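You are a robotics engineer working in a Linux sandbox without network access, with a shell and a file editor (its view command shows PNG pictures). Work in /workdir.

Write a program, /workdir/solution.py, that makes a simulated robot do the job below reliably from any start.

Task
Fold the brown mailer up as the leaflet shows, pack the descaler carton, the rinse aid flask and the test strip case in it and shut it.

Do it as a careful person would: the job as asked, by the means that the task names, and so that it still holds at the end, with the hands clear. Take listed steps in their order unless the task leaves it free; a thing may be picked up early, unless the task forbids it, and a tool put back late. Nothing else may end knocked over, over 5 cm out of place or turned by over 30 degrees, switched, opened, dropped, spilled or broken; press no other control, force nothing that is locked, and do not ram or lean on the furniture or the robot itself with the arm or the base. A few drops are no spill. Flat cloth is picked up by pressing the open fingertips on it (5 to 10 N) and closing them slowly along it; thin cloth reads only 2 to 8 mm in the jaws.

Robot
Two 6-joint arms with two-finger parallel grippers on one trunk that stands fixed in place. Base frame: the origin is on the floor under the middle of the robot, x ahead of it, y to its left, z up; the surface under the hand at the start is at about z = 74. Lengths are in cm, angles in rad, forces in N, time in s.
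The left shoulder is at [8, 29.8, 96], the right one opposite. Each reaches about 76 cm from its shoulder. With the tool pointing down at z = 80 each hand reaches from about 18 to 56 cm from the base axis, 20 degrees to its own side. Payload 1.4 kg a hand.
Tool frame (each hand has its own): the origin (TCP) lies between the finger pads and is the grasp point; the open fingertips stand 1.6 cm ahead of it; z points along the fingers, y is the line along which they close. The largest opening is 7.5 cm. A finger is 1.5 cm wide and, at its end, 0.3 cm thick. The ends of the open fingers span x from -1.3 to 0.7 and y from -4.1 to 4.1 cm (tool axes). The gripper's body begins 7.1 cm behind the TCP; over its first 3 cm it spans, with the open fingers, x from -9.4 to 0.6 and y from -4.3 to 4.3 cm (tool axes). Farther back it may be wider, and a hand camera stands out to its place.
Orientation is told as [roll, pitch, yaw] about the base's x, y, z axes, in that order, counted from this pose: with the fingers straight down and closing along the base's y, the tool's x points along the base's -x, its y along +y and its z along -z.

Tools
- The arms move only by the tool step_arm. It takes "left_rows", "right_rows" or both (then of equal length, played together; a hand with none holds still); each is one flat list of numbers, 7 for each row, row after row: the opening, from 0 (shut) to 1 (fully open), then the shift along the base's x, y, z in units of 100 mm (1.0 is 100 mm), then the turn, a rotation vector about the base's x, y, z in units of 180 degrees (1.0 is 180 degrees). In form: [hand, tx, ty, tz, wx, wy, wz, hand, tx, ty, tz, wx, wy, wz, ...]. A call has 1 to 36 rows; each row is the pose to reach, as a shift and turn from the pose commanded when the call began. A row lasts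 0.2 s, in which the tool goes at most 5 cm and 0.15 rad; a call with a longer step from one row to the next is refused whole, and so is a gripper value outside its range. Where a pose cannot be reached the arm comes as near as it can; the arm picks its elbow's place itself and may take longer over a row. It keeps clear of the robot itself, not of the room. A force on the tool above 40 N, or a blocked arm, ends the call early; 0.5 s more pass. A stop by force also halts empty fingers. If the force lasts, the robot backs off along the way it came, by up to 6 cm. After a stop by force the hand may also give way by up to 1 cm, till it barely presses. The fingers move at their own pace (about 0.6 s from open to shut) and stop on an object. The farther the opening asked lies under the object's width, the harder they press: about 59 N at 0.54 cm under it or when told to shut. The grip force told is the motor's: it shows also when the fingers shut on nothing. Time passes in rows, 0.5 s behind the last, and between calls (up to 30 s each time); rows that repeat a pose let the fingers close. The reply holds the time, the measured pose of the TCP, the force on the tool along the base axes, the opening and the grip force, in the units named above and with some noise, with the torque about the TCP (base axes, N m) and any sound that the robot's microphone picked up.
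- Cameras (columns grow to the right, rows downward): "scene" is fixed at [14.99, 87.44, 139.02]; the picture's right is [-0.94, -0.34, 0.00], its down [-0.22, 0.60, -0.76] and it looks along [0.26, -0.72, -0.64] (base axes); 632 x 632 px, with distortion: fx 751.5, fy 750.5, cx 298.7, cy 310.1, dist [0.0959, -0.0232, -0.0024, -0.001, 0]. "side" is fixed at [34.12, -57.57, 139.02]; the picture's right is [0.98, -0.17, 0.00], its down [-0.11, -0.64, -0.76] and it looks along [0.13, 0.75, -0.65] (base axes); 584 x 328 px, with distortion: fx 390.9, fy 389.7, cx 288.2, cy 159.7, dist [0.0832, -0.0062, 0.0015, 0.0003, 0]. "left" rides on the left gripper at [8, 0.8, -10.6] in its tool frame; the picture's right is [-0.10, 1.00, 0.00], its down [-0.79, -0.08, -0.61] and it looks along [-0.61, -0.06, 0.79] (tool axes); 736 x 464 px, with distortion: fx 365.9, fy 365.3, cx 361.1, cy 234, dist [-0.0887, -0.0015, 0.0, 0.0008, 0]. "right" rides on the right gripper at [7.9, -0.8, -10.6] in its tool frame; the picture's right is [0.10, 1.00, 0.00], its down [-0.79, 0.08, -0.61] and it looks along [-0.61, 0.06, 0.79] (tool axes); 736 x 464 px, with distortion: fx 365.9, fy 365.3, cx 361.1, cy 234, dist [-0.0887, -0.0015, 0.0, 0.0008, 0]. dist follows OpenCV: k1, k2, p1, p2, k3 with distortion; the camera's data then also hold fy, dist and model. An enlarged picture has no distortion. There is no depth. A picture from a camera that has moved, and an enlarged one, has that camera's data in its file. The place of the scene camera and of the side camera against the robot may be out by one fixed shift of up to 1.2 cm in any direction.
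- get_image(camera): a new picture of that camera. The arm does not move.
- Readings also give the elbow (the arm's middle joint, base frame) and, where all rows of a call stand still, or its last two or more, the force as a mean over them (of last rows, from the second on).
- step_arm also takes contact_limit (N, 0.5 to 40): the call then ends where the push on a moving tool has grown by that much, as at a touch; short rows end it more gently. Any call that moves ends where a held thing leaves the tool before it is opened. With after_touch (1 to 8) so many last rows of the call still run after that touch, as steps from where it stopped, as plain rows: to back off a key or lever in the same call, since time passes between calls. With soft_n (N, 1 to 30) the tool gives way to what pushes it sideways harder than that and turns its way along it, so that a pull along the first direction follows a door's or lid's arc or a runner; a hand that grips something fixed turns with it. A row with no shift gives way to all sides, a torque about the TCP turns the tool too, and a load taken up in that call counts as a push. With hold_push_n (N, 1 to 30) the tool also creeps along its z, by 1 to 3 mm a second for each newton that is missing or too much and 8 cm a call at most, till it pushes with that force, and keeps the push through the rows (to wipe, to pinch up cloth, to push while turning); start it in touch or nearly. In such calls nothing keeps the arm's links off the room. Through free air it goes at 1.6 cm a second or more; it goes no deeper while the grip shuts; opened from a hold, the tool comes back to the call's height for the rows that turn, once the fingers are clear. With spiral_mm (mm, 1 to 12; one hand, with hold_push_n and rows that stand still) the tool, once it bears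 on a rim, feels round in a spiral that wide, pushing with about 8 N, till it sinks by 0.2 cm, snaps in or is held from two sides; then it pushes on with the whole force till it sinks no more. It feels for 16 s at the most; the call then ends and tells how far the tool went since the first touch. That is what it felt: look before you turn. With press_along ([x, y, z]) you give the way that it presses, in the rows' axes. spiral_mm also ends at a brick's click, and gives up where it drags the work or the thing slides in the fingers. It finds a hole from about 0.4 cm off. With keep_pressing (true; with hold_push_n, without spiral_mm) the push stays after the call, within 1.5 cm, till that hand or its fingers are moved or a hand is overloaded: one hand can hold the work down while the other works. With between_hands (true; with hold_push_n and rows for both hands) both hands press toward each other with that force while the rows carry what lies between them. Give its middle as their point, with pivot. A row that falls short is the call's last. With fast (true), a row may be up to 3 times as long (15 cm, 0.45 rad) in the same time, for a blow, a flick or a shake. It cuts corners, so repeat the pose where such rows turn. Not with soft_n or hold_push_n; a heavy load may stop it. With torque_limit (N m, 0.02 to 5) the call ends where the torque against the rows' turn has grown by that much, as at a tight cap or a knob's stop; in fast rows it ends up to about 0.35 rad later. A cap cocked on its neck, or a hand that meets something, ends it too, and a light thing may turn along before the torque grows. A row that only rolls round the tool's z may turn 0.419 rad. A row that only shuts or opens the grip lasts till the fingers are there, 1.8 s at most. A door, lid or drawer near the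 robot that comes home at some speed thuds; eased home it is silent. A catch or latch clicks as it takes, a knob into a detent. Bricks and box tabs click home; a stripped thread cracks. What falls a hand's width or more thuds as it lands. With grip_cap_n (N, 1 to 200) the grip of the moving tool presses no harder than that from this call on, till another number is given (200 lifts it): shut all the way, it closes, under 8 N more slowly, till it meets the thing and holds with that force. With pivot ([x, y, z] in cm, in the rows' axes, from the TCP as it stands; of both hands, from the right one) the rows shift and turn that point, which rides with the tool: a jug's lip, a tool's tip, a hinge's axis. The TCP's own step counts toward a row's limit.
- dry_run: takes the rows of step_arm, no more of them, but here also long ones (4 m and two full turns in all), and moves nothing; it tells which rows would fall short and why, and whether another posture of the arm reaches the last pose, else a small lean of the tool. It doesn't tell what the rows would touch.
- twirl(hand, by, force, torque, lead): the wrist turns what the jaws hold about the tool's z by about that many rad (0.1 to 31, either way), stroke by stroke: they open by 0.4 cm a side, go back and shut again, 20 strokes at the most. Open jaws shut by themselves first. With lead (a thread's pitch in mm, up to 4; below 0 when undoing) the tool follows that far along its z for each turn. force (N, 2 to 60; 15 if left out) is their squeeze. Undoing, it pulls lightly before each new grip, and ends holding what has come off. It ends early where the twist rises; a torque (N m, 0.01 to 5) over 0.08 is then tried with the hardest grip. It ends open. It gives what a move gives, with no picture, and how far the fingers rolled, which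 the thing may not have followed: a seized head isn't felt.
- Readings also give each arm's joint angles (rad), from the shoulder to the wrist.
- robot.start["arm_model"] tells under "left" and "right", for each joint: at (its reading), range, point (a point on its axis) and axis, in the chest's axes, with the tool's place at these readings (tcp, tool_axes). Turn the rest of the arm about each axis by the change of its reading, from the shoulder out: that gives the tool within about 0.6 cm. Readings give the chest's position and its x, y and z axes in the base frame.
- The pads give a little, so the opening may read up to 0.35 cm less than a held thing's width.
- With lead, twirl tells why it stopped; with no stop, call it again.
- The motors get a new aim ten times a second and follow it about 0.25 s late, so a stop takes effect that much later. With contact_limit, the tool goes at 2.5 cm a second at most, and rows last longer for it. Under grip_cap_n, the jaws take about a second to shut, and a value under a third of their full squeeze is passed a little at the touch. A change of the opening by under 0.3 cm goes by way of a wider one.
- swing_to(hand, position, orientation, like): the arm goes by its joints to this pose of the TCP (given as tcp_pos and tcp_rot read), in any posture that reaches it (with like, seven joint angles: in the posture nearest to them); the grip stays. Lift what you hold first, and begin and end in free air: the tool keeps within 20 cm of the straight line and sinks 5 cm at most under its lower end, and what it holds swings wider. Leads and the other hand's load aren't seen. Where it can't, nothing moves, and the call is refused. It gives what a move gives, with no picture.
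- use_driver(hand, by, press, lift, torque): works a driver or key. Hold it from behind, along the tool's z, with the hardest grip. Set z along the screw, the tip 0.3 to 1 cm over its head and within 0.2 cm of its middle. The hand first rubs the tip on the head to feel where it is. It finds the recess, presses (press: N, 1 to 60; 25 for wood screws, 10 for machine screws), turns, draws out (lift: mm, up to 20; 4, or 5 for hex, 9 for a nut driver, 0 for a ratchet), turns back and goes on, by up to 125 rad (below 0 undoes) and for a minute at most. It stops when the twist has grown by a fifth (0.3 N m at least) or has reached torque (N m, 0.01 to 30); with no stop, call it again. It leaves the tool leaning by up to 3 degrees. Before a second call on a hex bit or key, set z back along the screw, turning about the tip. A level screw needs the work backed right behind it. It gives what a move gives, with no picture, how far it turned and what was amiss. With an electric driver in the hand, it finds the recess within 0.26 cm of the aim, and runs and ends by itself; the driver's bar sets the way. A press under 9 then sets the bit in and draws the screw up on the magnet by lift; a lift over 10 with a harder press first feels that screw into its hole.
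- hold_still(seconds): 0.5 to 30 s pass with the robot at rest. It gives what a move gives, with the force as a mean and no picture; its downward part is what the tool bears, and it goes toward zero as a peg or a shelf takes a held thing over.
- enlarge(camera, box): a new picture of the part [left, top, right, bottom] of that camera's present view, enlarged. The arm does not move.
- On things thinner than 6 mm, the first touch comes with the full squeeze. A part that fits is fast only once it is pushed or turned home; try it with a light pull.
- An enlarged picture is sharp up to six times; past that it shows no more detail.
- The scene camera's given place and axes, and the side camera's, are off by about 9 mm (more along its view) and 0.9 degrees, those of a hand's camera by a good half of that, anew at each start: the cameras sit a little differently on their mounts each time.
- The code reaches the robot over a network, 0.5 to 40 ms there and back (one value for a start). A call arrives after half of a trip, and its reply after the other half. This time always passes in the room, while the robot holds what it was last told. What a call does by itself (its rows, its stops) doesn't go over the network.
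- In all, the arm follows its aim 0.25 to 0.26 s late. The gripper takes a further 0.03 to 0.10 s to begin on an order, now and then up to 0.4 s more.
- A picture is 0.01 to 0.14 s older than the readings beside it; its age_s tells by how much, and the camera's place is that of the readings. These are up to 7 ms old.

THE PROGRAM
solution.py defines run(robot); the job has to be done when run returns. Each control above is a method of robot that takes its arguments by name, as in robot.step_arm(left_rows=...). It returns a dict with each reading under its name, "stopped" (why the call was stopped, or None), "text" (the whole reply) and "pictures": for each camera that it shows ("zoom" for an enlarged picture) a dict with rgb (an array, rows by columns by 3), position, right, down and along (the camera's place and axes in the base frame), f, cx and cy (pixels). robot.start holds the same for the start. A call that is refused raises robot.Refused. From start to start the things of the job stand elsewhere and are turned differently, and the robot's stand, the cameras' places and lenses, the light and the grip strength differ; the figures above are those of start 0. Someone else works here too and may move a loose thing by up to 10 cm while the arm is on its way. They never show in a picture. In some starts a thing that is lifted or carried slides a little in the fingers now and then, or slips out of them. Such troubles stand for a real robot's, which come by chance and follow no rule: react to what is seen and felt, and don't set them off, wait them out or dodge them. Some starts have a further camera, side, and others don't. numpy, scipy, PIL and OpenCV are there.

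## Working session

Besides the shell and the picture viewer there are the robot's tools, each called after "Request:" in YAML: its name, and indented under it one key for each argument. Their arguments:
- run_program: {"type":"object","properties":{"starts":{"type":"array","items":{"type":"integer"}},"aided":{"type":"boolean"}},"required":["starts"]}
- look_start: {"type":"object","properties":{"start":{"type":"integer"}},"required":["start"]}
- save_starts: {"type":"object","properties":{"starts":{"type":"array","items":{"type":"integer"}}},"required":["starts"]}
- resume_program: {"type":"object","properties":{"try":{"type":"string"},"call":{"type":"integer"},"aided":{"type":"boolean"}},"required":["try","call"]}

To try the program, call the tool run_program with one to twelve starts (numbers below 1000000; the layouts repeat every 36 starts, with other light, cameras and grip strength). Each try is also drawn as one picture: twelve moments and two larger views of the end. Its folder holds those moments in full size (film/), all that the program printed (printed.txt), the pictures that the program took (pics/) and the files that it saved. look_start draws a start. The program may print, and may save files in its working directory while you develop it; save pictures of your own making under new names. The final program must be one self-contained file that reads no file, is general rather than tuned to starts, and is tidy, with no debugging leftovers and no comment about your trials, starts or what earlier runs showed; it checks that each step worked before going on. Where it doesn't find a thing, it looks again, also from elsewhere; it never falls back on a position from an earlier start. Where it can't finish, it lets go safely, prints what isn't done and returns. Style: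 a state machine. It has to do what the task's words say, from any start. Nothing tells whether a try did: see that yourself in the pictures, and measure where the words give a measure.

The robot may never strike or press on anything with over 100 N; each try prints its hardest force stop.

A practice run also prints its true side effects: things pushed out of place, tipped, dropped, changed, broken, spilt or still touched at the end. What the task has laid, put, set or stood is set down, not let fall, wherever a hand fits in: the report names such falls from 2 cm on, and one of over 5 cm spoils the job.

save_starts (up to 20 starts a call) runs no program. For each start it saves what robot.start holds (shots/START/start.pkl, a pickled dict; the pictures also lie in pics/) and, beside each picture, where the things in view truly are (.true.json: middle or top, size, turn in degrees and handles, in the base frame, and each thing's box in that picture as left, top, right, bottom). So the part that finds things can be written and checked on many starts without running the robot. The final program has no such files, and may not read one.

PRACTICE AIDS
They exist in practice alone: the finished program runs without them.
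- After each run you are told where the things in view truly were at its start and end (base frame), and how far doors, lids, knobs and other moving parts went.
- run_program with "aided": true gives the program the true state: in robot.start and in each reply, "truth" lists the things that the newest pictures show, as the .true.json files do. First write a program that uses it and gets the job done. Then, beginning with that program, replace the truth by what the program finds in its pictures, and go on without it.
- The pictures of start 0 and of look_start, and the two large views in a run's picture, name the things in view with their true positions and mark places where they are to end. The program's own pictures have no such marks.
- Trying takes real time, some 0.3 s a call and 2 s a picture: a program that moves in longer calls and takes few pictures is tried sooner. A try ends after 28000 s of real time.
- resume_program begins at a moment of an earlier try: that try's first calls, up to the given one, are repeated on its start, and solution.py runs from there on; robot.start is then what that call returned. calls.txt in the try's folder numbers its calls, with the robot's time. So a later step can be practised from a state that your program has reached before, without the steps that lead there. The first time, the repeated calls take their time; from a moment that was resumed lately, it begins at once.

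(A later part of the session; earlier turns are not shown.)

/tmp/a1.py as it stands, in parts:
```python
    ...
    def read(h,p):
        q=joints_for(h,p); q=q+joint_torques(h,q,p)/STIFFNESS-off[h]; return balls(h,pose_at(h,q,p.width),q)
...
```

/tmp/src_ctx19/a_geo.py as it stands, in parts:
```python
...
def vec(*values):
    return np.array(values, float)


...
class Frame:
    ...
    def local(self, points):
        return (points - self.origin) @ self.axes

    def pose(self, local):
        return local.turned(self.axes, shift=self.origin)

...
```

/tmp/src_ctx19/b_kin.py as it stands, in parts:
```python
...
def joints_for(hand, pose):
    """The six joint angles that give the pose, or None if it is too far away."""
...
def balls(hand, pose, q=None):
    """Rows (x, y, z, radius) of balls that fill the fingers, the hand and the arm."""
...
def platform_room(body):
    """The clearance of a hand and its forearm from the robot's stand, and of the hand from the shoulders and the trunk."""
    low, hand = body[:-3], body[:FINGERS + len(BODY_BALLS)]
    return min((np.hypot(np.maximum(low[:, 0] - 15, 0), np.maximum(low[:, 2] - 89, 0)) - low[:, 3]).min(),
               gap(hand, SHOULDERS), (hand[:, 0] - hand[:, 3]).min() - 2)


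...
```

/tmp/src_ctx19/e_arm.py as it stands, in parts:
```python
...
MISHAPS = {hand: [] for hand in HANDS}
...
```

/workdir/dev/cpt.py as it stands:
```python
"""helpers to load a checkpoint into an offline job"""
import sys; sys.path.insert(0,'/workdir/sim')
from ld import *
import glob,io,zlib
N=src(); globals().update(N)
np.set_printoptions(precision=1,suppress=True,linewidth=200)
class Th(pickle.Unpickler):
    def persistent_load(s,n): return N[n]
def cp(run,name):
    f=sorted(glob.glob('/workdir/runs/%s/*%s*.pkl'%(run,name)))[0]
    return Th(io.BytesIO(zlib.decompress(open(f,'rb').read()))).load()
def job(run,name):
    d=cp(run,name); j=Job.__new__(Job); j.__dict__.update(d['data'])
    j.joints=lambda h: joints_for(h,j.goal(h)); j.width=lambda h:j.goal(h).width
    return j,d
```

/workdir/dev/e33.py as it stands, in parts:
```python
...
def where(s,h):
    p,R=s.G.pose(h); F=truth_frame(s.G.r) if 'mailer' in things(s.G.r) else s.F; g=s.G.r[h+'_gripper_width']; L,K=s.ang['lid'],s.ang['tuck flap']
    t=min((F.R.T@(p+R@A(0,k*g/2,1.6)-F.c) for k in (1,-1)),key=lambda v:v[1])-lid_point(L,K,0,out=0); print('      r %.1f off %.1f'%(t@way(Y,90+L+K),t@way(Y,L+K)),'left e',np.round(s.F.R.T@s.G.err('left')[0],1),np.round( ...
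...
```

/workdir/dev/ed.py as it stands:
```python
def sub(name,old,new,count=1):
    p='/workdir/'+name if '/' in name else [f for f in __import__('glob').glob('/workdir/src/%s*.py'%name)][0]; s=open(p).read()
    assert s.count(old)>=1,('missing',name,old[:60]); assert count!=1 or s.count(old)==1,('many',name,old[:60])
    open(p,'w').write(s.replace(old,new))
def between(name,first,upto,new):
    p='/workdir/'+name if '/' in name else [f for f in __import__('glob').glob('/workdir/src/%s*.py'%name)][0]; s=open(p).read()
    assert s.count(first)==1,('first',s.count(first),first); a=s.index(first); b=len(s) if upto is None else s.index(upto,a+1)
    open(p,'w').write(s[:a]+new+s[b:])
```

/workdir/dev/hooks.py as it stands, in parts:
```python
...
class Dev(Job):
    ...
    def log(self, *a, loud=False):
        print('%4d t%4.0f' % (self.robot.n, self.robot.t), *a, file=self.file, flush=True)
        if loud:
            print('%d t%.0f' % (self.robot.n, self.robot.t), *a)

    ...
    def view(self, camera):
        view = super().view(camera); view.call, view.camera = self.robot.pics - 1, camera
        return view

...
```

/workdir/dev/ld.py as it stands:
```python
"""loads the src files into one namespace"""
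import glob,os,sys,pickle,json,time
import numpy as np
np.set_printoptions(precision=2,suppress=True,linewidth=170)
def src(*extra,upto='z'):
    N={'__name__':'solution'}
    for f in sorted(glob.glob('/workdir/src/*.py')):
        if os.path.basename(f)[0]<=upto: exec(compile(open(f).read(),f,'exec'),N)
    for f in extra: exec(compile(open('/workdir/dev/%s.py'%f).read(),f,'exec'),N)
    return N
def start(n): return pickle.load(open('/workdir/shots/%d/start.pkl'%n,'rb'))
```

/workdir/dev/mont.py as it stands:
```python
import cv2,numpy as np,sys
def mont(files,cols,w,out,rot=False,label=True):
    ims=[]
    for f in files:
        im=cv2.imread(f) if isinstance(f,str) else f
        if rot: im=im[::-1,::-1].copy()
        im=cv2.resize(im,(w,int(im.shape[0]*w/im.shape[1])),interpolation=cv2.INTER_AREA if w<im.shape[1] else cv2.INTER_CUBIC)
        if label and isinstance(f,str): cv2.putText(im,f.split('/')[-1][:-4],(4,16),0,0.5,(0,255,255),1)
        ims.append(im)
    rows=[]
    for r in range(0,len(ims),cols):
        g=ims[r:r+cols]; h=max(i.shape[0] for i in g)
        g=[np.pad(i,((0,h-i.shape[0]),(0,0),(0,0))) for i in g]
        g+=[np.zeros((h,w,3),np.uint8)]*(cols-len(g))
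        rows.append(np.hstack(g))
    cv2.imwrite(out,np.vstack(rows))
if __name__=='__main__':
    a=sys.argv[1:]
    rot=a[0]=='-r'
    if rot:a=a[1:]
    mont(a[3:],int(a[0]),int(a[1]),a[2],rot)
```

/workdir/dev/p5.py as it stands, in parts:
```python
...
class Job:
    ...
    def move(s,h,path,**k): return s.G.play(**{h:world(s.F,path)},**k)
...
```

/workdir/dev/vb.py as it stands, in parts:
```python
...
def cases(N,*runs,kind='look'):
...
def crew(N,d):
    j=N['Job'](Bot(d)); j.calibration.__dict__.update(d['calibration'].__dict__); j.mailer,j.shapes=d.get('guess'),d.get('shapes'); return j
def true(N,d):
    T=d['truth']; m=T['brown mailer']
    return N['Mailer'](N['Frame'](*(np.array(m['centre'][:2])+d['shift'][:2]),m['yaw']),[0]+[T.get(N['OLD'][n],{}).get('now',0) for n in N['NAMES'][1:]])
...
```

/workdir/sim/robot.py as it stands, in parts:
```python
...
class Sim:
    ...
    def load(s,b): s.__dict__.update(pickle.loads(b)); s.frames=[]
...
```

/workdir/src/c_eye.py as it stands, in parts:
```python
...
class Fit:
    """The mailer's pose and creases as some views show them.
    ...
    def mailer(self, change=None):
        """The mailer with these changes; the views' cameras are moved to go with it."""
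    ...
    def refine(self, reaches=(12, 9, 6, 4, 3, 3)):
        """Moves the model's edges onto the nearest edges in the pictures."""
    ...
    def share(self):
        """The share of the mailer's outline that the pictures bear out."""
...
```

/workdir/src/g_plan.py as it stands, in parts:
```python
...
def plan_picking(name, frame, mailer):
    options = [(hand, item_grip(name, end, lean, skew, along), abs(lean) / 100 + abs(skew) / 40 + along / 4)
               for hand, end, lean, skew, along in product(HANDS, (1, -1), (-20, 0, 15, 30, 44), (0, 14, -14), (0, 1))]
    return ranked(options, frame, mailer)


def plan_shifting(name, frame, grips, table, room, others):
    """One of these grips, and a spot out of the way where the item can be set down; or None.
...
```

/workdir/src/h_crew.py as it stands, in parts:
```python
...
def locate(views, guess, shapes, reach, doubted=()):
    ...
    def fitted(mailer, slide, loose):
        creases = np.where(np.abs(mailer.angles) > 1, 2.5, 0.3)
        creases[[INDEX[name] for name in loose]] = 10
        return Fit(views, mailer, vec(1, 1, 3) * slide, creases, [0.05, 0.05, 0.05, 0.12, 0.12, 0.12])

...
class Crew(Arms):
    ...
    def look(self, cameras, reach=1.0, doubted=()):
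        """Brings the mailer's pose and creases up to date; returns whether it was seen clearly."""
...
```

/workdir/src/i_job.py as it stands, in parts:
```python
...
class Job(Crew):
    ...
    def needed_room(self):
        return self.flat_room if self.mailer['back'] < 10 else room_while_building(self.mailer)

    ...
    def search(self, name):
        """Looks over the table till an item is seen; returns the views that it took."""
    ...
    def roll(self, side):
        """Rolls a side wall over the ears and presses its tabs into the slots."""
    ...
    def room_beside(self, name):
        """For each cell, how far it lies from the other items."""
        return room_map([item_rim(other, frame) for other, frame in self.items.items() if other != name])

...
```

View /workdir/view/v.png

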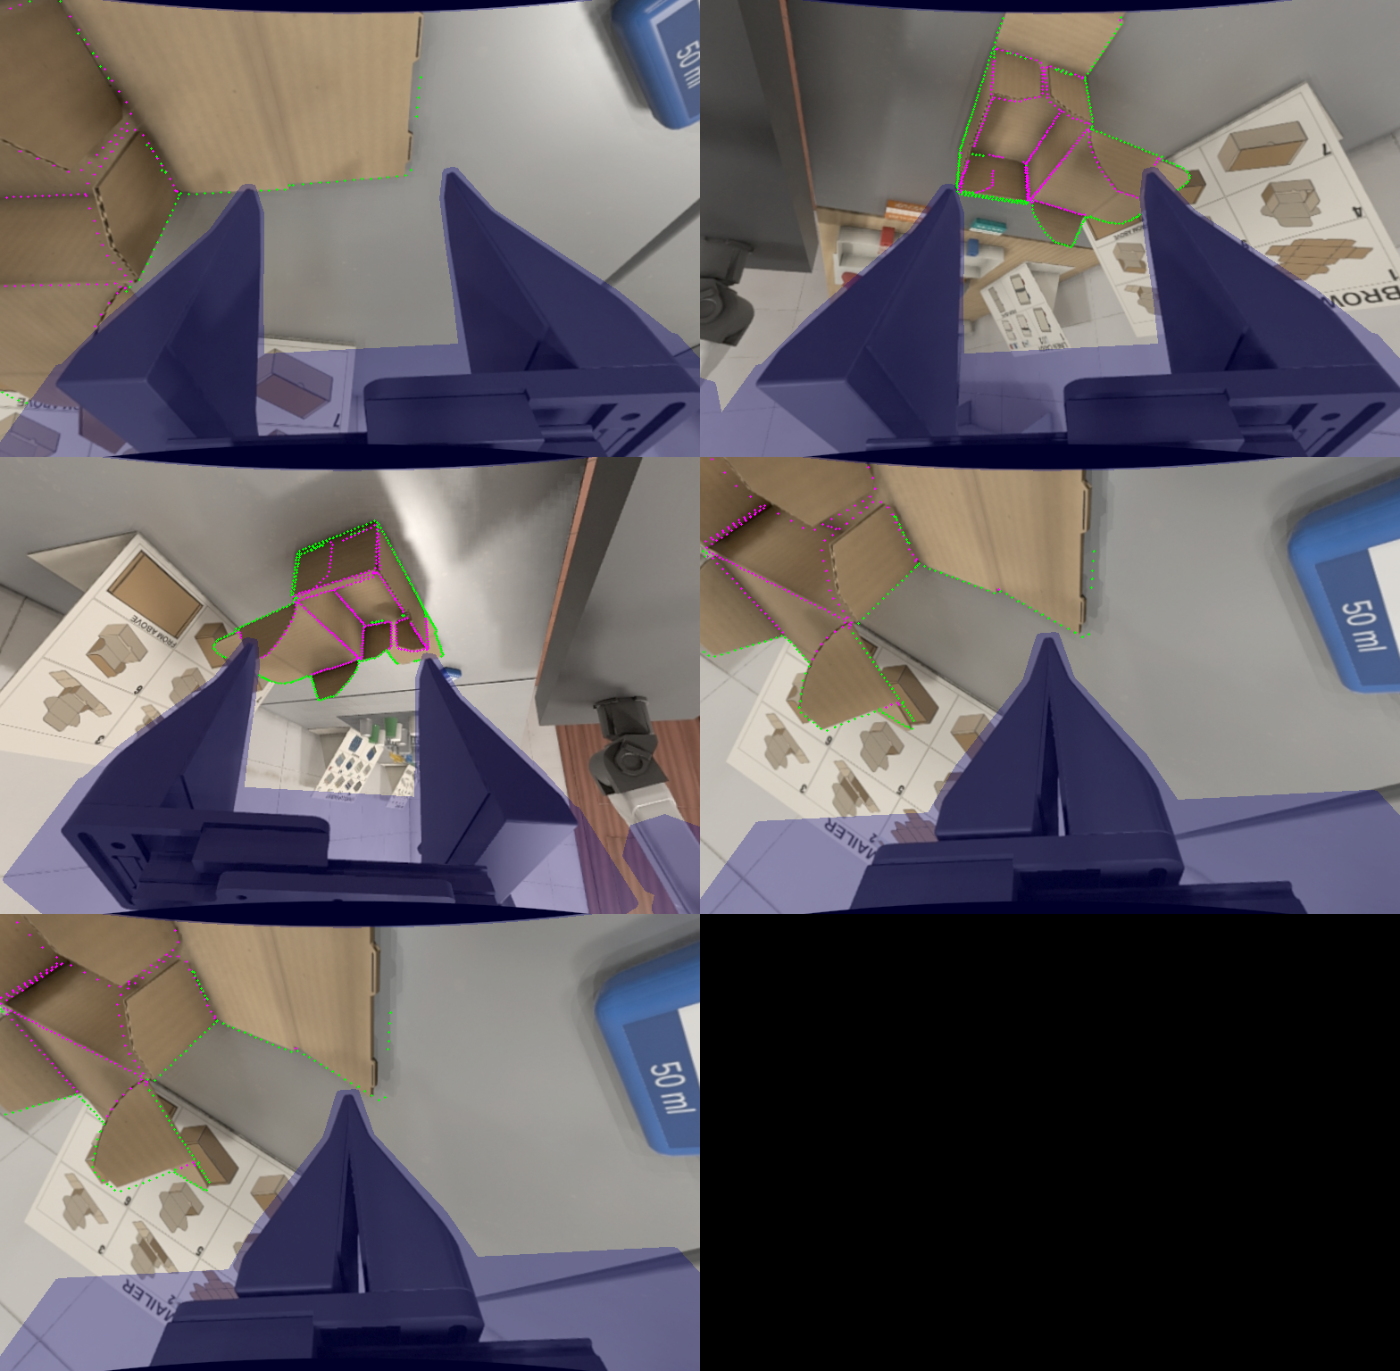

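```bash
cd /workdir; cat > /tmp/z.py <<'E'
import sys,re; sys.path.insert(0,'/workdir/dev')
from vb import *
N=src('hooks'); Fit=N['Fit']; vec=N['vec']
rows=[]
for d in cases(N,'082','077'):
    if len(d['cameras'])>1: continue
    L=open('/workdir/runs/%s/log.txt'%d['run']).read().split('\n')
    nxt=[l for l in L if l.split() and l.split()[0].isdigit() and d['n']<int(l.split()[0])<=d['n']+9 and re.search(r' pry:\d+',l)]
    if not nxt: continue
    st=[l for l in L if 'STATE' in l and int(l.split()[0])<=d['n']][-1].split('STATE')[1].strip()
    if not st.startswith('pry'): continue
    m=re.search(r'e\[(.*?)\]\s*F\[(.*?)\]',nxt[0]); e=np.array(m.group(1).split(),float); F=np.array(m.group(2).split(),float)
    j=crew(N,d); j.look(d['cameras'],d['reach']); t=true(N,d)
    creases=np.where(np.abs(j.mailer.angles)>1,2.5,0.3)
    views=[j.view(c) for c in d['cameras']]
    f0=Fit(views,j.mailer,vec(1,1,3),creases,[.05,.05,.05,.12,.12,.12]); f0.refine(); s0=f0.share(); o0=t.frame.local(f0.mailer().frame.origin)
    views=[j.view(c) for c in d['cameras']]
    f=Fit(views,j.mailer,vec(1,1,3),creases,[.05,.05,.4,.12,.12,.12]); f.refine(); f.refine((6,4,3)); o1=t.frame.local(f.mailer().frame.origin)
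    print(d['run'][4:],d['n'],st[4:],d['cameras'][0][0],'ez %.1f F %d'%(e[2],F[2]),'dz %.2f'%f.change[Fit.CAMERAS+2],'share %.2f %.2f'%(s0,f.share()),'off %.1f %.1f -> %.1f %.1f'%(*o0[:2],*o1[:2]))
E
sim/run /tmp/z.py
```

```text
start106 75 front r ez 0.2 F 22 dz -0.17 share 0.89 0.88 off -0.5 -0.1 -> -0.4 -0.1
start106 92 front r ez 0.1 F 18 dz -0.16 share 0.88 0.87 off -0.5 -0.1 -> -0.4 -0.1
start106 164 right wing r ez 0.5 F 20 dz 0.17 share 1.00 1.00 off 0.6 -0.1 -> 0.5 0.1
start106 222 left wing l ez 0.4 F 22 dz 0.07 share 1.00 1.00 off -0.1 0.2 -> -0.1 0.3
start106 383 right inner r ez 0.2 F 19 dz 0.22 share 0.99 0.96 off 0.2 -0.6 -> 0.1 -0.4
start106 426 left inner l ez 0.3 F 21 dz 0.09 share 0.83 0.83 off -0.1 -0.2 -> -0.0 -0.0
start108 78 front l ez 0.1 F 18 dz -0.06 share 0.96 0.98 off 0.1 -0.2 -> 0.1 -0.1
start108 166 right wing r ez 0.4 F 21 dz 0.33 share 1.00 1.00 off 0.3 -0.1 -> 0.3 0.2
start108 221 left wing l ez 0.2 F 22 dz -0.04 share 1.00 1.00 off -0.0 0.3 -> -0.0 0.3
start108 401 right inner r ez 0.3 F 21 dz 0.40 share 0.92 0.97 off 0.3 -0.4 -> 0.0 -0.1
start108 446 left inner l ez 0.1 F 25 dz 0.01 share 0.81 0.81 off 0.2 -0.1 -> 0.2 -0.1
start109 57 left wing l ez 0.4 F 20 dz 0.36 share 0.90 1.00 off -0.7 -0.3 -> -0.6 0.0
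start109 127 right wing r ez 0.5 F 18 dz 0.03 share 1.00 1.00 off 0.4 0.0 -> 0.4 0.0
start109 259 front l ez -0.0 F 22 dz -0.35 share 0.81 0.88 off 1.1 0.2 -> 0.7 0.4
start109 394 right inner r ez 0.4 F 19 dz 0.04 share 0.95 0.95 off 0.6 -0.2 -> 0.6 -0.2
start109 439 left inner l ez 0.3 F 20 dz 0.46 share 0.68 0.78 off -0.4 -0.8 -> 0.0 -0.4
start110 105 front l ez 0.0 F 23 dz -0.13 share 0.95 0.94 off 0.7 -0.3 -> 0.6 -0.3
start110 121 front l ez 0.0 F 21 dz -0.04 share 0.92 0.92 off 0.5 -0.4 -> 0.5 -0.3
start110 134 front l ez 0.2 F 25 dz -0.05 share 0.95 0.93 off 0.5 -0.3 -> 0.5 -0.3
start110 149 front l ez 0.1 F 22 dz -0.13 share 0.93 0.92 off 0.7 -0.2 -> 0.6 -0.2
start110 219 right wing r ez 0.1 F 23 dz 0.08 share 1.00 1.00 off 0.4 0.9 -> 0.4 0.9
start110 274 left wing l ez 0.4 F 21 dz -0.01 share 1.00 1.00 off 0.3 1.0 -> 0.3 1.0
start110 437 right inner r ez -0.0 F 24 dz 0.14 share 0.96 0.97 off 0.1 0.5 -> 0.0 0.5
start110 479 left inner l ez 0.3 F 23 dz 0.10 share 0.85 0.85 off 0.1 0.7 -> 0.2 0.8
start111 112 front l ez -0.1 F 21 dz -0.27 share 0.89 0.95 off -0.1 -0.5 -> -0.4 -0.4
start111 183 right wing r ez 0.4 F 22 dz 0.32 share 0.95 1.00 off 0.8 -0.1 -> 0.7 0.2
start111 238 left wing l ez 0.3 F 22 dz -0.02 share 1.00 1.00 off 0.3 0.0 -> 0.3 -0.0
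start111 406 right inner r ez 0.3 F 20 dz 0.29 share 0.95 0.98 off 0.4 -0.4 -> 0.2 -0.3
start111 451 left inner l ez 0.2 F 20 dz -0.01 share 0.76 0.75 off 0.1 -0.2 -> 0.1 -0.2
start10 102 left wing l ez 0.3 F 23 dz 0.24 share 0.97 0.96 off -0.7 -0.2 -> -0.6 0.0
start10 175 right wing r ez 0.5 F 24 dz 0.10 share 1.00 1.00 off 0.3 0.5 -> 0.4 0.5
start10 323 front l ez 0.2 F 25 dz -0.29 share 0.82 0.93 off 0.3 0.3 -> -0.2 0.3
start10 339 front r ez 0.2 F 25 dz -0.04 share 0.82 0.82 off -0.4 0.5 -> -0.4 0.5
start10 354 front r ez 0.5 F 27 dz 0.06 share 0.87 0.86 off -0.3 0.3 -> -0.4 0.3
start10 486 right inner r ez 0.3 F 24 dz 0.22 share 0.92 0.92 off 0.2 -0.1 -> -0.0 0.0
start10 533 left inner l ez 0.2 F 24 dz 0.27 share 0.80 0.78 off -0.3 -0.4 -> -0.1 -0.2
start13 92 right wing r ez 0.5 F 26 dz 0.25 share 0.99 1.00 off 0.4 -0.3 -> 0.3 0.0
start13 167 left wing l ez 0.8 F 23 dz 0.07 share 1.00 1.00 off 0.1 0.1 -> 0.0 0.1
start13 319 front l ez 0.3 F 23 dz -0.18 share 0.89 0.90 off 0.1 -0.2 -> -0.1 -0.1
start13 470 right inner r ez 0.2 F 22 dz 0.27 share 0.90 0.89 off -0.0 -0.5 -> -0.2 -0.3
start13 522 left inner l ez 0.5 F 24 dz 0.23 share 0.83 0.82 off -0.4 -0.4 -> -0.3 -0.3
start14 57 right wing l ez 0.2 F 23 dz 0.02 share 0.88 0.88 off -0.3 0.1 -> -0.3 0.1
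start17 96 right wing l ez 0.3 F 20 dz 0.20 share 0.90 0.94 off -0.0 0.3 -> 0.2 0.2
start17 170 front l ez 0.3 F 22 dz -0.02 share 0.92 0.92 off 0.4 -0.0 -> 0.3 -0.0
start17 186 front l ez 0.3 F 24 dz -0.03 share 0.91 0.91 off 0.3 -0.1 -> 0.3 -0.1
start17 259 left wing l ez 0.7 F 22 dz 0.09 share 1.00 1.00 off -0.0 0.1 -> -0.1 0.2
start17 429 right inner r ez 0.4 F 21 dz 0.37 share 0.83 0.93 off 0.4 -0.6 -> 0.1 -0.3
start17 476 left inner l ez 0.3 F 23 dz -0.02 share 0.83 0.83 off 0.2 -0.2 -> 0.2 -0.2
start17 493 left inner l ez 0.3 F 22 dz 0.01 share 0.82 0.82 off -0.0 -0.4 -> -0.0 -0.4
start17 509 left inner l ez 0.3 F 22 dz -0.02 share 0.82 0.81 off 0.0 -0.4 -> 0.0 -0.4
start5 66 front r ez 0.3 F 23 dz 0.13 share 0.90 0.90 off 0.0 -0.1 -> 0.1 -0.2
start5 82 front r ez 0.3 F 21 dz 0.08 share 0.90 0.90 off 0.0 -0.2 -> 0.1 -0.2
start5 96 front r ez 0.3 F 22 dz 0.09 share 0.92 0.90 off 0.1 -0.2 -> 0.1 -0.2
start5 165 right wing r ez 0.9 F 23 dz 0.11 share 1.00 1.00 off -0.1 0.2 -> -0.1 0.3
start5 219 left wing l ez 0.6 F 25 dz 0.19 share 0.98 1.00 off -0.3 0.1 -> -0.4 0.2
start5 382 right inner r ez 0.4 F 23 dz 0.21 share 0.95 0.95 off -0.1 0.0 -> -0.2 0.2
start5 429 left inner l ez 0.3 F 24 dz 0.39 share 0.70 0.78 off -0.2 -0.1 -> -0.2 -0.2
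start6 100 front l ez 0.2 F 24 dz 0.31 share 0.80 0.88 off -0.0 -0.2 -> -0.2 -0.2
start6 117 front l ez 0.2 F 24 dz 0.31 share 0.86 0.92 off 0.1 -0.2 -> -0.2 -0.2
start6 202 right wing r ez 0.5 F 25 dz 0.32 share 0.95 1.00 off 0.5 0.1 -> 0.4 0.5
start6 257 left wing l ez 0.5 F 22 dz 0.08 share 1.00 1.00 off 0.3 0.6 -> 0.3 0.7
start6 454 right inner r ez 0.4 F 24 dz 0.38 share 0.88 0.93 off 0.4 -0.3 -> 0.1 -0.1
start6 499 left inner l ez 0.3 F 24 dz 0.19 share 0.81 0.80 off -0.0 0.4 -> -0.0 0.4
```

```bash
cd /workdir; cat > /tmp/z.py <<'E'
import sys,re; sys.path.insert(0,'/workdir/dev')
from vb import *
from collections import defaultdict
N=src('hooks'); Fit=N['Fit']; vec=N['vec']
R=defaultdict(list)
for d in cases(N,*sys.argv[1:]):
    L=open('/workdir/runs/%s/log.txt'%d['run']).read().split('\n')
    st=[l for l in L if 'STATE' in l and int(l.split()[0])<d['n']]
    st=st[-1].split('STATE')[1].strip() if st else ''
    if len(d['cameras'])>1:
        if d['n']%3: continue
        st='inspect'
    j=crew(N,d)
    if not j.look(d['cameras'],d['reach']): continue
    t=true(N,d); out=[]
    creases=np.where(np.abs(j.mailer.angles)>1,2.5,0.3)
    for z in (.05,.3):
        views=[j.view(c) for c in d['cameras']]
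        f=Fit(views,j.mailer,vec(1,1,3),creases,[.05,.05,z,.12,.12,.12]); f.refine((8,6,4,3,3)); m=f.mailer()
        ang=np.abs(m.angles-t.angles); ang[[i for i,n in enumerate(N['NAMES']) if n.endswith('top') or n.endswith('inner')]]=0
        out+=[*t.frame.local(m.frame.origin)[:2],f.share(),np.sqrt((ang**2).mean())]
    R[st+' '+''.join(c[0] for c in d['cameras'])].append(out+[f.change[Fit.CAMERAS+2]])
pickle.dump(dict(R),open('/tmp/z_%s.pkl'%sys.argv[1],'wb'))
E
sim/run /tmp/z.py 082 & sim/run /tmp/z.py 077; wait; sim/run - <<'E'
import pickle,numpy as np
a=pickle.load(open('/tmp/z_082.pkl','rb'));b=pickle.load(open('/tmp/z_077.pkl','rb'))
np.set_printoptions(precision=2,suppress=True)
for k in sorted(set(a)|set(b)):
    v=np.array(a.get(k,[])+b.get(k,[]))
    if len(v)>3: print('%-22s%3d'%(k,len(v)),'mean',v[:,:2].mean(0),'->',v[:,4:6].mean(0),'sd',v[:,:2].std(0),'->',v[:,4:6].std(0),'share',v[:,[2,6]].mean(0),'ang',v[:,[3,7]].mean(0),'dz %.2f %.2f'%(v[:,8].mean(),v[:,8].std()))
E
```

```text
carry l                16 mean [0.21 0.1 ] -> [0.17 0.12] sd [0.38 0.33] -> [0.36 0.25] share [0.91 0.91] ang [0.62 0.57] dz -0.05 0.21
carry r                14 mean [0.05 0.12] -> [0.03 0.12] sd [0.26 0.24] -> [0.23 0.24] share [0.92 0.93] ang [1.29 1.25] dz 0.04 0.08
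crank l                10 mean [0.34 0.18] -> [0.26 0.12] sd [0.23 0.37] -> [0.19 0.32] share [0.88 0.88] ang [0.74 0.64] dz -0.14 0.09
crank r                11 mean [0.15 0.07] -> [0.15 0.15] sd [0.19 0.32] -> [0.18 0.3 ] share [0.95 0.96] ang [1.03 0.89] dz 0.13 0.08
crease_tuck l          10 mean [ 0.12 -0.01] -> [ 0.23 -0.1 ] sd [0.34 0.34] -> [0.31 0.26] share [0.88 0.86] ang [1.86 1.86] dz 0.11 0.10
fold front l           11 mean [ 0.06 -0.11] -> [ 0.05 -0.04] sd [0.3 0.2] -> [0.2  0.22] share [0.87 0.9 ] ang [0.5 0.4] dz 0.11 0.17
fold front r           11 mean [-0.18 -0.02] -> [-0.13  0.02] sd [0.33 0.21] -> [0.28 0.22] share [0.88 0.9 ] ang [0.58 0.45] dz 0.02 0.19
fold left wing l       12 mean [-0.13  0.26] -> [-0.09  0.33] sd [0.19 0.34] -> [0.18 0.31] share [0.95 0.96] ang [0.46 0.43] dz 0.10 0.09
fold left wing r       12 mean [0.24 0.19] -> [0.25 0.28] sd [0.18 0.31] -> [0.18 0.28] share [0.97 0.98] ang [0.51 0.49] dz 0.08 0.11
fold right wing l      11 mean [0.03 0.22] -> [0.04 0.27] sd [0.42 0.28] -> [0.38 0.26] share [0.9  0.91] ang [0.41 0.37] dz -0.00 0.13
fold right wing r      11 mean [0.49 0.17] -> [0.39 0.26] sd [0.35 0.37] -> [0.34 0.32] share [0.95 0.96] ang [0.4  0.36] dz 0.04 0.16
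inspect lr            107 mean [0.06 0.18] -> [0.06 0.19] sd [0.22 0.25] -> [0.22 0.24] share [0.9 0.9] ang [0.98 0.94] dz 0.07 0.18
pry front l            13 mean [ 0.36 -0.15] -> [ 0.2  -0.13] sd [0.33 0.2 ] -> [0.35 0.22] share [0.89 0.92] ang [0.4  0.35] dz -0.07 0.18
pry front r             7 mean [-0.23  0.01] -> [-0.19  0.  ] sd [0.25 0.26] -> [0.25 0.26] share [0.88 0.88] ang [0.32 0.28] dz -0.00 0.11
pry left inner l       12 mean [-0.08 -0.2 ] -> [ 0.   -0.11] sd [0.21 0.34] -> [0.16 0.33] share [0.8  0.81] ang [1.38 1.36] dz 0.12 0.14
pry left wing l        10 mean [-0.08  0.2 ] -> [-0.09  0.25] sd [0.36 0.37] -> [0.35 0.34] share [0.98 1.  ] ang [0.42 0.4 ] dz 0.07 0.08
pry right inner r      10 mean [ 0.26 -0.28] -> [ 0.08 -0.12] sd [0.21 0.32] -> [0.22 0.27] share [0.93 0.95] ang [1.15 1.12] dz 0.23 0.09
pry right wing r        9 mean [0.41 0.12] -> [0.39 0.26] sd [0.22 0.34] -> [0.22 0.29] share [0.99 1.  ] ang [0.34 0.34] dz 0.13 0.06
roll left l            15 mean [-0.39 -0.19] -> [-0.07  0.09] sd [0.41 0.45] -> [0.19 0.35] share [0.75 0.79] ang [1.83 1.71] dz 0.26 0.13
roll left r            15 mean [0.12 0.06] -> [0.11 0.1 ] sd [0.23 0.22] -> [0.24 0.21] share [0.85 0.86] ang [1.72 1.68] dz 0.10 0.08
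roll right l           10 mean [-0.02  0.12] -> [-0.    0.23] sd [0.19 0.3 ] -> [0.19 0.28] share [0.83 0.86] ang [1.08 0.95] dz 0.16 0.13
roll right r           10 mean [ 0.41 -0.16] -> [0.15 0.07] sd [0.27 0.35] -> [0.19 0.29] share [0.78 0.87] ang [1.4 1.3] dz 0.31 0.17
tuck_in l              13 mean [-0.13  0.15] -> [-0.09  0.13] sd [0.2  0.24] -> [0.2  0.23] share [0.89 0.89] ang [2.1 2.1] dz 0.04 0.08
tuck_in r              11 mean [0.1  0.09] -> [0.11 0.05] sd [0.24 0.18] -> [0.24 0.13] share [0.98 0.98] ang [2.25 2.21] dz -0.04 0.08
twist_ears left l      20 mean [0.25 0.12] -> [0.24 0.13] sd [0.2 0.3] -> [0.2 0.3] share [0.88 0.88] ang [0.95 0.95] dz 0.02 0.10
twist_ears left r      10 mean [ 0.01 -0.05] -> [-0.   -0.07] sd [0.19 0.3 ] -> [0.21 0.28] share [0.99 0.99] ang [0.95 0.95] dz -0.02 0.08
twist_ears right l     10 mean [0.08 0.04] -> [0.08 0.04] sd [0.16 0.32] -> [0.16 0.32] share [1. 1.] ang [0.76 0.74] dz 0.03 0.13
twist_ears right r     20 mean [-0.04  0.12] -> [-0.06  0.12] sd [0.23 0.28] -> [0.21 0.27] share [0.89 0.89] ang [0.93 0.87] dz 0.11 0.10
```

```bash
cd /workdir; sim/run - <<'E'
import glob,re
for R in sorted(glob.glob('runs/07[67]*')+glob.glob('runs/082*')):
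    L=open(R+'/log.txt').read().split('\n'); st=None
    out=[]
    for i,l in enumerate(L):
        if 'STATE' in l:
            if st and st.startswith('roll'): print(R[5:],st[5:6],' '.join(out[1:])[:210])
            st=l.split('STATE')[1].strip(); out=[]
        elif st and st.startswith('roll'):
            l=re.sub(r' +',' ',l)
            m=re.search(r' off (\(.*?\))',l)
            if m and 'approach' in L[i-1]: out.append(m.group(1))
            m=re.search(r' (roll(>lock)?:\d+) [lr] e(\[.*?\]) F(\[.*?\]) (w\S+)',l)
            if m and len(out)<6 and len(out)>1: out.append((m.group(3)+m.group(4)).replace('. ',' ').replace('[ ','[').replace('.]',']').replace(' ]',']').replace('0.','.'))
            if 'click' in l: out.append('CLICK')
            if 'SETBACK' in l: out.append('SETBACK')
            if 'seat' in l: out.append('seat')
E
W=200 dev/show 077_start17 781 812
```

```text
077_start10 r (0.23 0.17 1.1) [.4 .2 .1][4 1 -0] [.4 .9 .6][-1 1 8] [.6 1 .4][2 0 18] [.8 .2 -.4][1 -3 2] CLICK
077_start10 l (-0.30 -0.02 1.3) [-.6 .4 .1][-4 2 -1] [-0 .3 .6][0 0 9] [-0 .4 .2][-1 -2 20] [-.3 -.1 -.3][-3 -3 3] CLICK
077_start13 r (0.16 -0.45 1.1) [.4 .4 -.1][4 -0 -1] [.3 .6 .7][-0 1 8] [.3 .6 .4][2 -3 22] [.6 0 -.1][2 -1 2] CLICK
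077_start13 l (-0.54 -0.25 1.7) [-.6 .2 -.1][-3 2 -1] [-.1 .5 .5][1 1 8] [-.2 .7 .4][-0 -1 19] [-.6 0 -.3][-2 -3 1] CLICK
077_start17 r (0.56 -0.43 -0.9) [.4 .1 -.1][4 1 -1] [.2 .5 .6][-0 1 8] [.3 .6 .4][1 -2 19] [.8 -.1 -.4][2 -2 2] CLICK
077_start17 l (0.13 -0.13 0.6) SETBACK
077_start17 l (0.16 0.13 0.8) [-.5 .1 -0][-3 2 -0] [-.1 .5 .6][-1 1 10] [-.1 .5 .3][-6 -3 23] [-.3 .1 -.1][-2 -3 3] CLICK
077_start5 r (0.13 0.30 -1.6) [.5 .7 .1][3 2 -1] [.3 .7 .4][-1 0 10] [.4 .8 .2][2 -2 20] [.7 -0 -.3][2 -3 1] CLICK
077_start5 l (-0.25 -0.01 -0.1) [-.4 .3 -.1][-3 1 -0] [-.1 .4 .7][2 1 7] [-.1 .5 .4][-3 -2 19] [-.4 .1 -.3][-3 -2 2] CLICK
077_start6 r (0.52 -0.04 0.5) [.6 .5 .1][3 1 -2] [.2 .5 .5][-0 0 9] [.5 .6 .3][2 -0 19] [.8 -.1 -.4][2 -4 2] CLICK
077_start6 l (-0.03 0.52 1.5) [-.4 .2 0][-2 2 -3] [-.2 .3 .6][1 1 9] [-.3 .5 .4][-3 -1 19] [-.8 -.3 -.5][-2 -3 4] CLICK
082_start106 r (0.30 -0.45 -0.5) [.3 .5 .1][4 1 -1] [.3 .7 .5][-1 1 8] [.5 .8 .3][2 -2 20] [.8 -.1 -.5][2 -2 3] CLICK
082_start106 l (-0.15 -0.04 -0.7) [-.5 .4 .2][-4 2 -1] [-.2 .7 .8][1 0 7] [-.2 .8 .4][-2 -2 21] [-.5 .3 -.2][-1 -3 2] CLICK
082_start108 r (0.41 -0.24 -0.4) [.5 .6 .2][4 2 0] [.3 .8 .5][-1 0 8] [.3 .8 .2][2 -2 20] [.7 -.2 -.5][1 -3 1] CLICK
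082_start108 l (-0.16 0.07 0.3) [-.7 .5 .1][-1 2 -1] [-.2 .6 .8][0 0 12] [-.2 .8 .3][-4 -3 21] [-.7 -.1 -.4][-3 -3 3] CLICK
082_start109 r (0.48 -0.14 -1.6) [.5 .5 .1][0 2 -2] [.1 .7 .6][-1 1 8] [.1 .7 .2][2 -2 20] [.3 -.1 -.4][2 -3 3] CLICK
082_start109 l (-0.46 -0.60 -1.6) [-.7 .3 -.2][-3 2 -1] [.5 1 1.4][1 1 4] [.6 .8 1.7][1 1 13] [-.7 -.5 -.2][-2 -1 1] SETBACK
082_start109 l (-0.76 -0.69 -1.8) [-.6 .2 -.3][-1 2 -1] [.4 1 1.3][1 1 4] [.7 .8 1.6][0 2 12] [-.7 -.2 -.1][-1 -1 1] SETBACK
082_start109 l (-0.70 -0.55 -1.3) [-.5 .3 -.1][-1 2 -2] [.4 1 1.3][1 1 7] [.5 .8 1.6][-0 1 15] [-.6 -.2 .1][-2 -1 2] SETBACK
082_start109 l (-0.60 -0.56 -1.1) [-.7 .2 -.1][-2 3 -2] [.5 1 1.3][0 1 8] [.5 1 1.5][1 1 15] [-.5 -.1 .1][-3 -2 0] SETBACK
082_start109 l (-0.75 -0.75 -1.9) [-.6 .2 -.1][-1 2 -2] [.5 1.1 1.6][1 2 4] [.6 1.2 1.5][0 1 13] [-.6 -.1 .1][-2 -2 1] SETBACK
082_start110 r (-0.13 0.55 1.9) [.2 .3 .3][4 1 -1] [.1 .7 .8][1 -1 13] [.1 .8 .5][4 -4 24] [.5 .1 -.4][2 -3 1] CLICK
082_start110 l (-0.20 0.82 1.9) [-.7 .7 .2][-4 2 -2] [-.1 .6 .5][1 0 8] [-.3 .7 .4][-2 -1 20] [-.7 -0 -.3][-2 -3 1] CLICK
082_start111 r (0.67 -0.35 0.0) [.6 .5 .2][3 2 -1] [.4 .7 .5][-1 1 9] [.5 .8 .4][2 -2 18] [.8 .2 -.3][2 -3 2] CLICK
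082_start111 l (0.11 -0.12 1.2) [-.4 .2 -.2][-3 2 -2] [-.1 .4 .5][-1 1 9] [-.1 .6 .3][-4 -3 24] [-.4 -.1 -.4][-2 -3 2] CLICK
== 077_start17
520 t 781 look inspect:65 (38.2 0.6 -90) F86 B88 L-81 lfe88 lbe86 lw103 li7 rfe87 rbe85 rw97 ro89 rt82 ri97
520 t 781 off (0.17 0.22 0.5) rfe-2 rbe-4
520 t 781 STATE roll left
524 t 785 look begin>approach:281 (37.8 0.5 -90) F84 B89 L-82 lfe89 lbe88 lw103 li7 rfe86 rbe85 rw97 ro89 rt82 ri97
524 t 785 off (0.25 -0.22 1.2) F-2 rfe-3 rbe-4
527 t 788 settle r e[0.1 0.1 0 ] F[1 -1 2] w2.98
528 t 790 hold>shut_on:281 r e[0.1 0.1 0 ] F[1 1 1] w0.85
529 t 791 roll>hold:281 r e[0 0.2 0.2] F[-2 -3 12] w0.85
533 t 794 look begin>approach:286 (37.9 0.7 -90) F84 B88 L-82 lfe89 lbe87 lw103 li7 rfe86 rbe85 rw96 ro89 rt82 ri97
533 t 794 off (0.13 -0.13 0.6) rfe-3 rbe-4
534 t 796 ** stopped in row 5 (left hand): the force on the tool passed its limit at 40 N
536 t 797 SETBACK
537 t 801 recover>back_off:47 l e[0.5 -0.5 0.1] F[0 0 -1] w2.02 | li11 rt83
538 t 804 recover>back_off:47 r e[-0.1 -0.3 0.3] F[0 0 -1] w2.89
543 t 811 look inspect:65 (38.2 0.0 -91) F86 B89 L-81 lfe89 lbe87 lw104 li9 rfe86 rbe85 rw96 ro89 rt82 ri97
543 t 811 off (0.39 0.23 0.3) li-3 rfe-3 rbe-5
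543 t 811 STATE roll left
```

```bash
cd /workdir; sim/run - <<'E'
from ed import *
sub('h','[0.05, 0.05, 0.05, 0.12, 0.12, 0.12]','[0.05, 0.05, 0.3, 0.12, 0.12, 0.12]')
E
sed -n '/^def balls/,$p' src/b_kin.py; grep -n "BODY\|PLATFORM" src/*.py | head; ls runs/082_start107 runs/082_start107/pics | grep -v json | tr '\n' ' '; grep -l "robot's body" runs/*/log.txt | tail -20
```

```text
def balls(hand, pose, q=None):
    """Rows (x, y, z, radius) of balls that fill the fingers, the hand and the arm."""
    q = joints_for(hand, pose) if q is None else q
    finger = FINGER_BALLS + (0, pose.width / 2, 0, 0)
    tool = np.vstack([finger, finger * (1, -1, 1, 1), BODY_BALLS])
    tool[:, :3] = pose.place + tool[:, :3] @ pose.axes.T
    shoulder, elbow, fore, wrist, direction = arm_points(hand, q)
    knee = elbow + 6 * direction(q[1] + q[2] - np.pi / 2)
    arm = [(*(wrist + 4.5 * direction(q[1] + q[2] + q[3] - np.pi / 2)), 3.8), (*fore, 4.6)]
    arm += [(*(knee + (fore - knee) * part), 4.0) for part in (0.82, 0.65, 0.45, 0.25, 0.05)]
    arm += [(*(shoulder + (elbow - shoulder) * part), 4.6) for part in (1.0, 0.75, 0.5)]
    return np.vstack([tool, arm])


def gap(these, those):
    return (cdist(these[:, :3], those[:, :3]) - these[:, None, 3] - those[None, :, 3]).min()


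def platform_room(body):
    """The clearance of a hand and its forearm from the robot's stand, and of the hand from the shoulders and the trunk."""
    low, hand = body[:-3], body[:FINGERS + len(BODY_BALLS)]
    return min((np.hypot(np.maximum(low[:, 0] - 15, 0), np.maximum(low[:, 2] - 89, 0)) - low[:, 3]).min(),
               gap(hand, SHOULDERS), (hand[:, 0] - hand[:, 3]).min() - 2)


def table_room(body):
    return (body[FINGERS:, 2] - body[FINGERS:, 3]).min() - TABLE


def ease(hand, path):
    """How easily the hand follows the path (it can if above 0), and the balls that it sweeps."""
    worst, swept = 1.0, []
    for pose in path:
        q = joints_for(hand, pose)
        worst = min(worst, (joint_room(q) - 0.03) / 0.25)
        if worst < 0:
            return worst - 1, None
        swept.append(balls(hand, pose, q))
        worst = min(worst, (min(platform_room(swept[-1]), table_room(swept[-1])) - 0.8) / 3)
        if norm(pose.force) > 5:
            give = joint_torques(hand, q, pose) / STIFFNESS
            ordered = np.clip(q + give, LOWER, UPPER)
            order = balls(hand, pose_at(hand, ordered, pose.width), ordered)
            worst = min(worst, (platform_room(order) - 0.5) / 2)
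            if norm(pose.force) > 13:
                worst = min(worst, (LARGEST_GIVE - np.abs(give).max()) / 0.04)
    return worst, np.vstack(swept)


def joint_path(hand, start, goal):
    """The poses on the way from one pose to another when all joints move evenly."""
    first, last = joints_for(hand, start), joints_for(hand, goal)
    count = int(max(np.abs(last - first).max() / 0.11, norm(goal.place - start.place) / 3.5)) + 1
    return [pose_at(hand, first + (last - first) * (i + 1) / count, goal.width) for i in range(count)]


src/b_kin.py:82:BODY_BALLS = np.array([(x, y, -8, 2.0) for x in (-1, -7.8) for y in (-2.8, 0, 2.8)]
src/b_kin.py:94:    tool = np.vstack([finger, finger * (1, -1, 1, 1), BODY_BALLS])
src/b_kin.py:110:    low, hand = body[:-3], body[:FINGERS + len(BODY_BALLS)]
runs/082_start107: calls.txt cp_0000_survey.pkl cp_0033_inspect.pkl cp_0036_shift_descaler_carton.pkl cp_0039_inspect.pkl cp_0039_recover.pkl cp_0044_shift_descaler_carton.pkl cp_0047_inspect.pkl cp_0047_recover.pkl cp_0052_shift_descaler_carton.pkl cp_0059_recover.pkl cp_0060_inspect.pkl cp_0065_shift_descaler_carton.pkl cp_0075_recover.pkl cp_0076_inspect.pkl cp_0080_shift_descaler_carton.pkl cp_0086_recover.pkl cp_0087_inspect.pkl film film.png log.txt look_0036.pkl look_0044.pkl look_0052.pkl look_0065.pkl look_0080.pkl look_0091.pkl pics printed.txt solution.py  runs/082_start107/pics: 000_left.png 000_right.png 000_scene.png 000_side.png 003_scene.png 004_left.png 005_right.png 009_left.png 011_left.png 014_left.png 016_left.png 018_left.png 021_left.png 026_right.png 028_right.png 030_right.png 033_right.png 035_right.png 038_right.png 042_scene.png 043_left.png 044_right.png 048_left.png 052_scene.png 053_left.png 054_right.png 058_left.png 062_scene.png 063_left.png 064_right.png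 068_left.png 071_left.png 079_scene.png 080_left.png 081_right.png 083_right.png 086_right.png 097_scene.png 098_left.png 099_right.png 101_right.png 103_right.png 109_scene.png 110_left.png 111_right.png runs/058_start0/log.txt
runs/059_start0/log.txt
runs/060_start0/log.txt
runs/061_start0/log.txt
runs/074_start3/log.txt
runs/077_start6/log.txt
runs/082_start107/log.txt
```

```bash
cd /workdir; sed -n 78,90p src/b_kin.py; cat > /tmp/b.py <<'E'
exec(open('/workdir/dev/cpt.py').read())
for run,c in (('082_start107','0052_shift'),('082_start107','0065_shift'),('082_start107','0080_shift')):
    j,d=job(run,c); name='descaler carton'; fr=j.items[name]; print(c,fr.origin,fr.yaw,{h:len(v) for h,v in MISHAPS.items()})
    grips=plan_picking(name,fr,j.mailer); print([(g.hand[0],round(g.score,2)) for g in grips[:8]])
    plan=plan_shifting(name,fr,grips,j.table,j.needed_room(),j.room_beside(name))
    (s,hand,move,_),spot=plan; p=fr.pose(move['down'][0]); b=balls(hand,p)
    print(hand,round(s,2),p.place,'z',p.axes[:,2],'x',p.axes[:,0],'q',joints_for(hand,p),'room',platform_room(b),'spot',spot.origin,spot.yaw)
    low=b[:-3]; r=np.hypot(np.maximum(low[:,0]-15,0),np.maximum(low[:,2]-89,0))-low[:,3]; print(low[np.argsort(r)[:3]],np.sort(r)[:3],np.argsort(r)[:3],len(low))
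E
sim/run /tmp/b.py; grep -h -B3 "robot's body" runs/077_start6/log.txt | cut -c1-200;  sim/run dev/mont.py 3 440 /tmp/m.png runs/082_start107/pics/{048_left,058_left,068_left,083_right,086_right,103_right}.png
```

```text
FINGER_BALLS = np.array([(-0.2, 0.2, 0.7, 0.9), (-1.2, 0.3, -1.7, 1.8), (-1.4, 0.9, -4.6, 2.2),
                         (-5, 0.7, -5, 1.8), (-8, 0.3, -6, 1.5)])
BODY_BALLS = np.array([(x, y, -8, 2.0) for x in (-1, -7.8) for y in (-2.8, 0, 2.8)]
                      + [(-4.4, y, -8.8, 2.2) for y in (-3.4, 3.4)]
                      + [(-4.4, 0, z, 3.3) for z in (-11.5, -15.5, -19)]
                      + [(1, 0, -13, 1), (4.5, 0, -12.5, 1), (8.5, 0, -11.3, 1.9)])
FINGERS = 2 * len(FINGER_BALLS)
SHOULDERS = np.array([(7, y, 95, 6.5) for y in (-30, 30)])


def balls(hand, pose, q=None):
0052_shift [ 24.5 -24.5  74. ] 78.75 {'left': 0, 'right': 0}
[('r', np.float64(0.73)), ('r', np.float64(0.71)), ('r', np.float64(0.61)), ('r', np.float64(0.51)), ('l', np.float64(0.51)), ('r', 0.45), ('r', np.float64(0.42)), ('r', np.float64(0.4))]
left 0.51 [ 24.8 -23.1  76.2] z [-0.1 -0.5 -0.9] x [ 0.2  0.8 -0.5] q [ 1.2  1.1  1.1  0.5  1.3 -0.5] room 3.2187428609322977 spot [54.6 24.5 74. ] 120
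[[ 20.4 -21.1  80.9   2.2]
 [ 20.  -24.   83.1   1.8]
 [ 20.  -26.1  85.4   1.5]] [3.2 3.2 3.5] [7 8 9] 31
0065_shift [ 24.4 -24.6  74. ] 78.75 {'left': 0, 'right': 0}
[('r', np.float64(0.7)), ('r', np.float64(0.67)), ('r', np.float64(0.57)), ('r', np.float64(0.48)), ('l', np.float64(0.47)), ('r', 0.45), ('r', np.float64(0.38)), ('r', np.float64(0.37))]
left 0.47 [ 24.7 -23.2  76.2] z [-0.1 -0.5 -0.9] x [ 0.2  0.8 -0.5] q [ 1.2  1.1  1.1  0.5  1.3 -0.5] room 3.1187428609322962 spot [54.6 24.5 74. ] 120
[[ 20.3 -21.2  80.9   2.2]
 [ 19.9 -24.1  83.1   1.8]
 [ 19.9 -26.2  85.4   1.5]] [3.1 3.1 3.4] [7 8 9] 31
0080_shift [ 24.4 -24.   74. ] 82.5 {'left': 0, 'right': 0}
[('r', np.float64(0.66)), ('r', np.float64(0.58)), ('r', np.float64(0.54)), ('r', np.float64(0.51)), ('r', 0.45), ('l', np.float64(0.41)), ('r', np.float64(0.39)), ('r', np.float64(0.36))]
left 0.41 [ 24.6 -22.5  76.2] z [-0.1 -0.5 -0.9] x [ 0.1  0.9 -0.5] q [ 1.2  1.1  1.1  0.5  1.3 -0.5] room 2.9236417697949184 spot [54.6 24.5 74. ] 120
[[ 20.1 -20.8  80.9   2.2]
 [ 19.9 -23.7  83.1   1.8]
 [ 20.1 -25.9  85.4   1.5]] [2.9 3.1 3.6] [7 8 9] 31
 167 t 268    go_over>reach:235 l e[ 0.1 -0.3 -0.2] F[-1.  2.  0.] w3.96 | 
 170 t 268   look begin>approach:235  (32.7 21.5 -133) F84 lfe-6 rfe-8 cpu 0.1
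 170 t 268        off (0.22 0.30 0.2)    | 
 171 t 270    ** left hand out of reach, approached as far as the arm can: row 4 (row 4: the arm would meet the robot's body; short by 1.8 cm and 0.0 rad)
```

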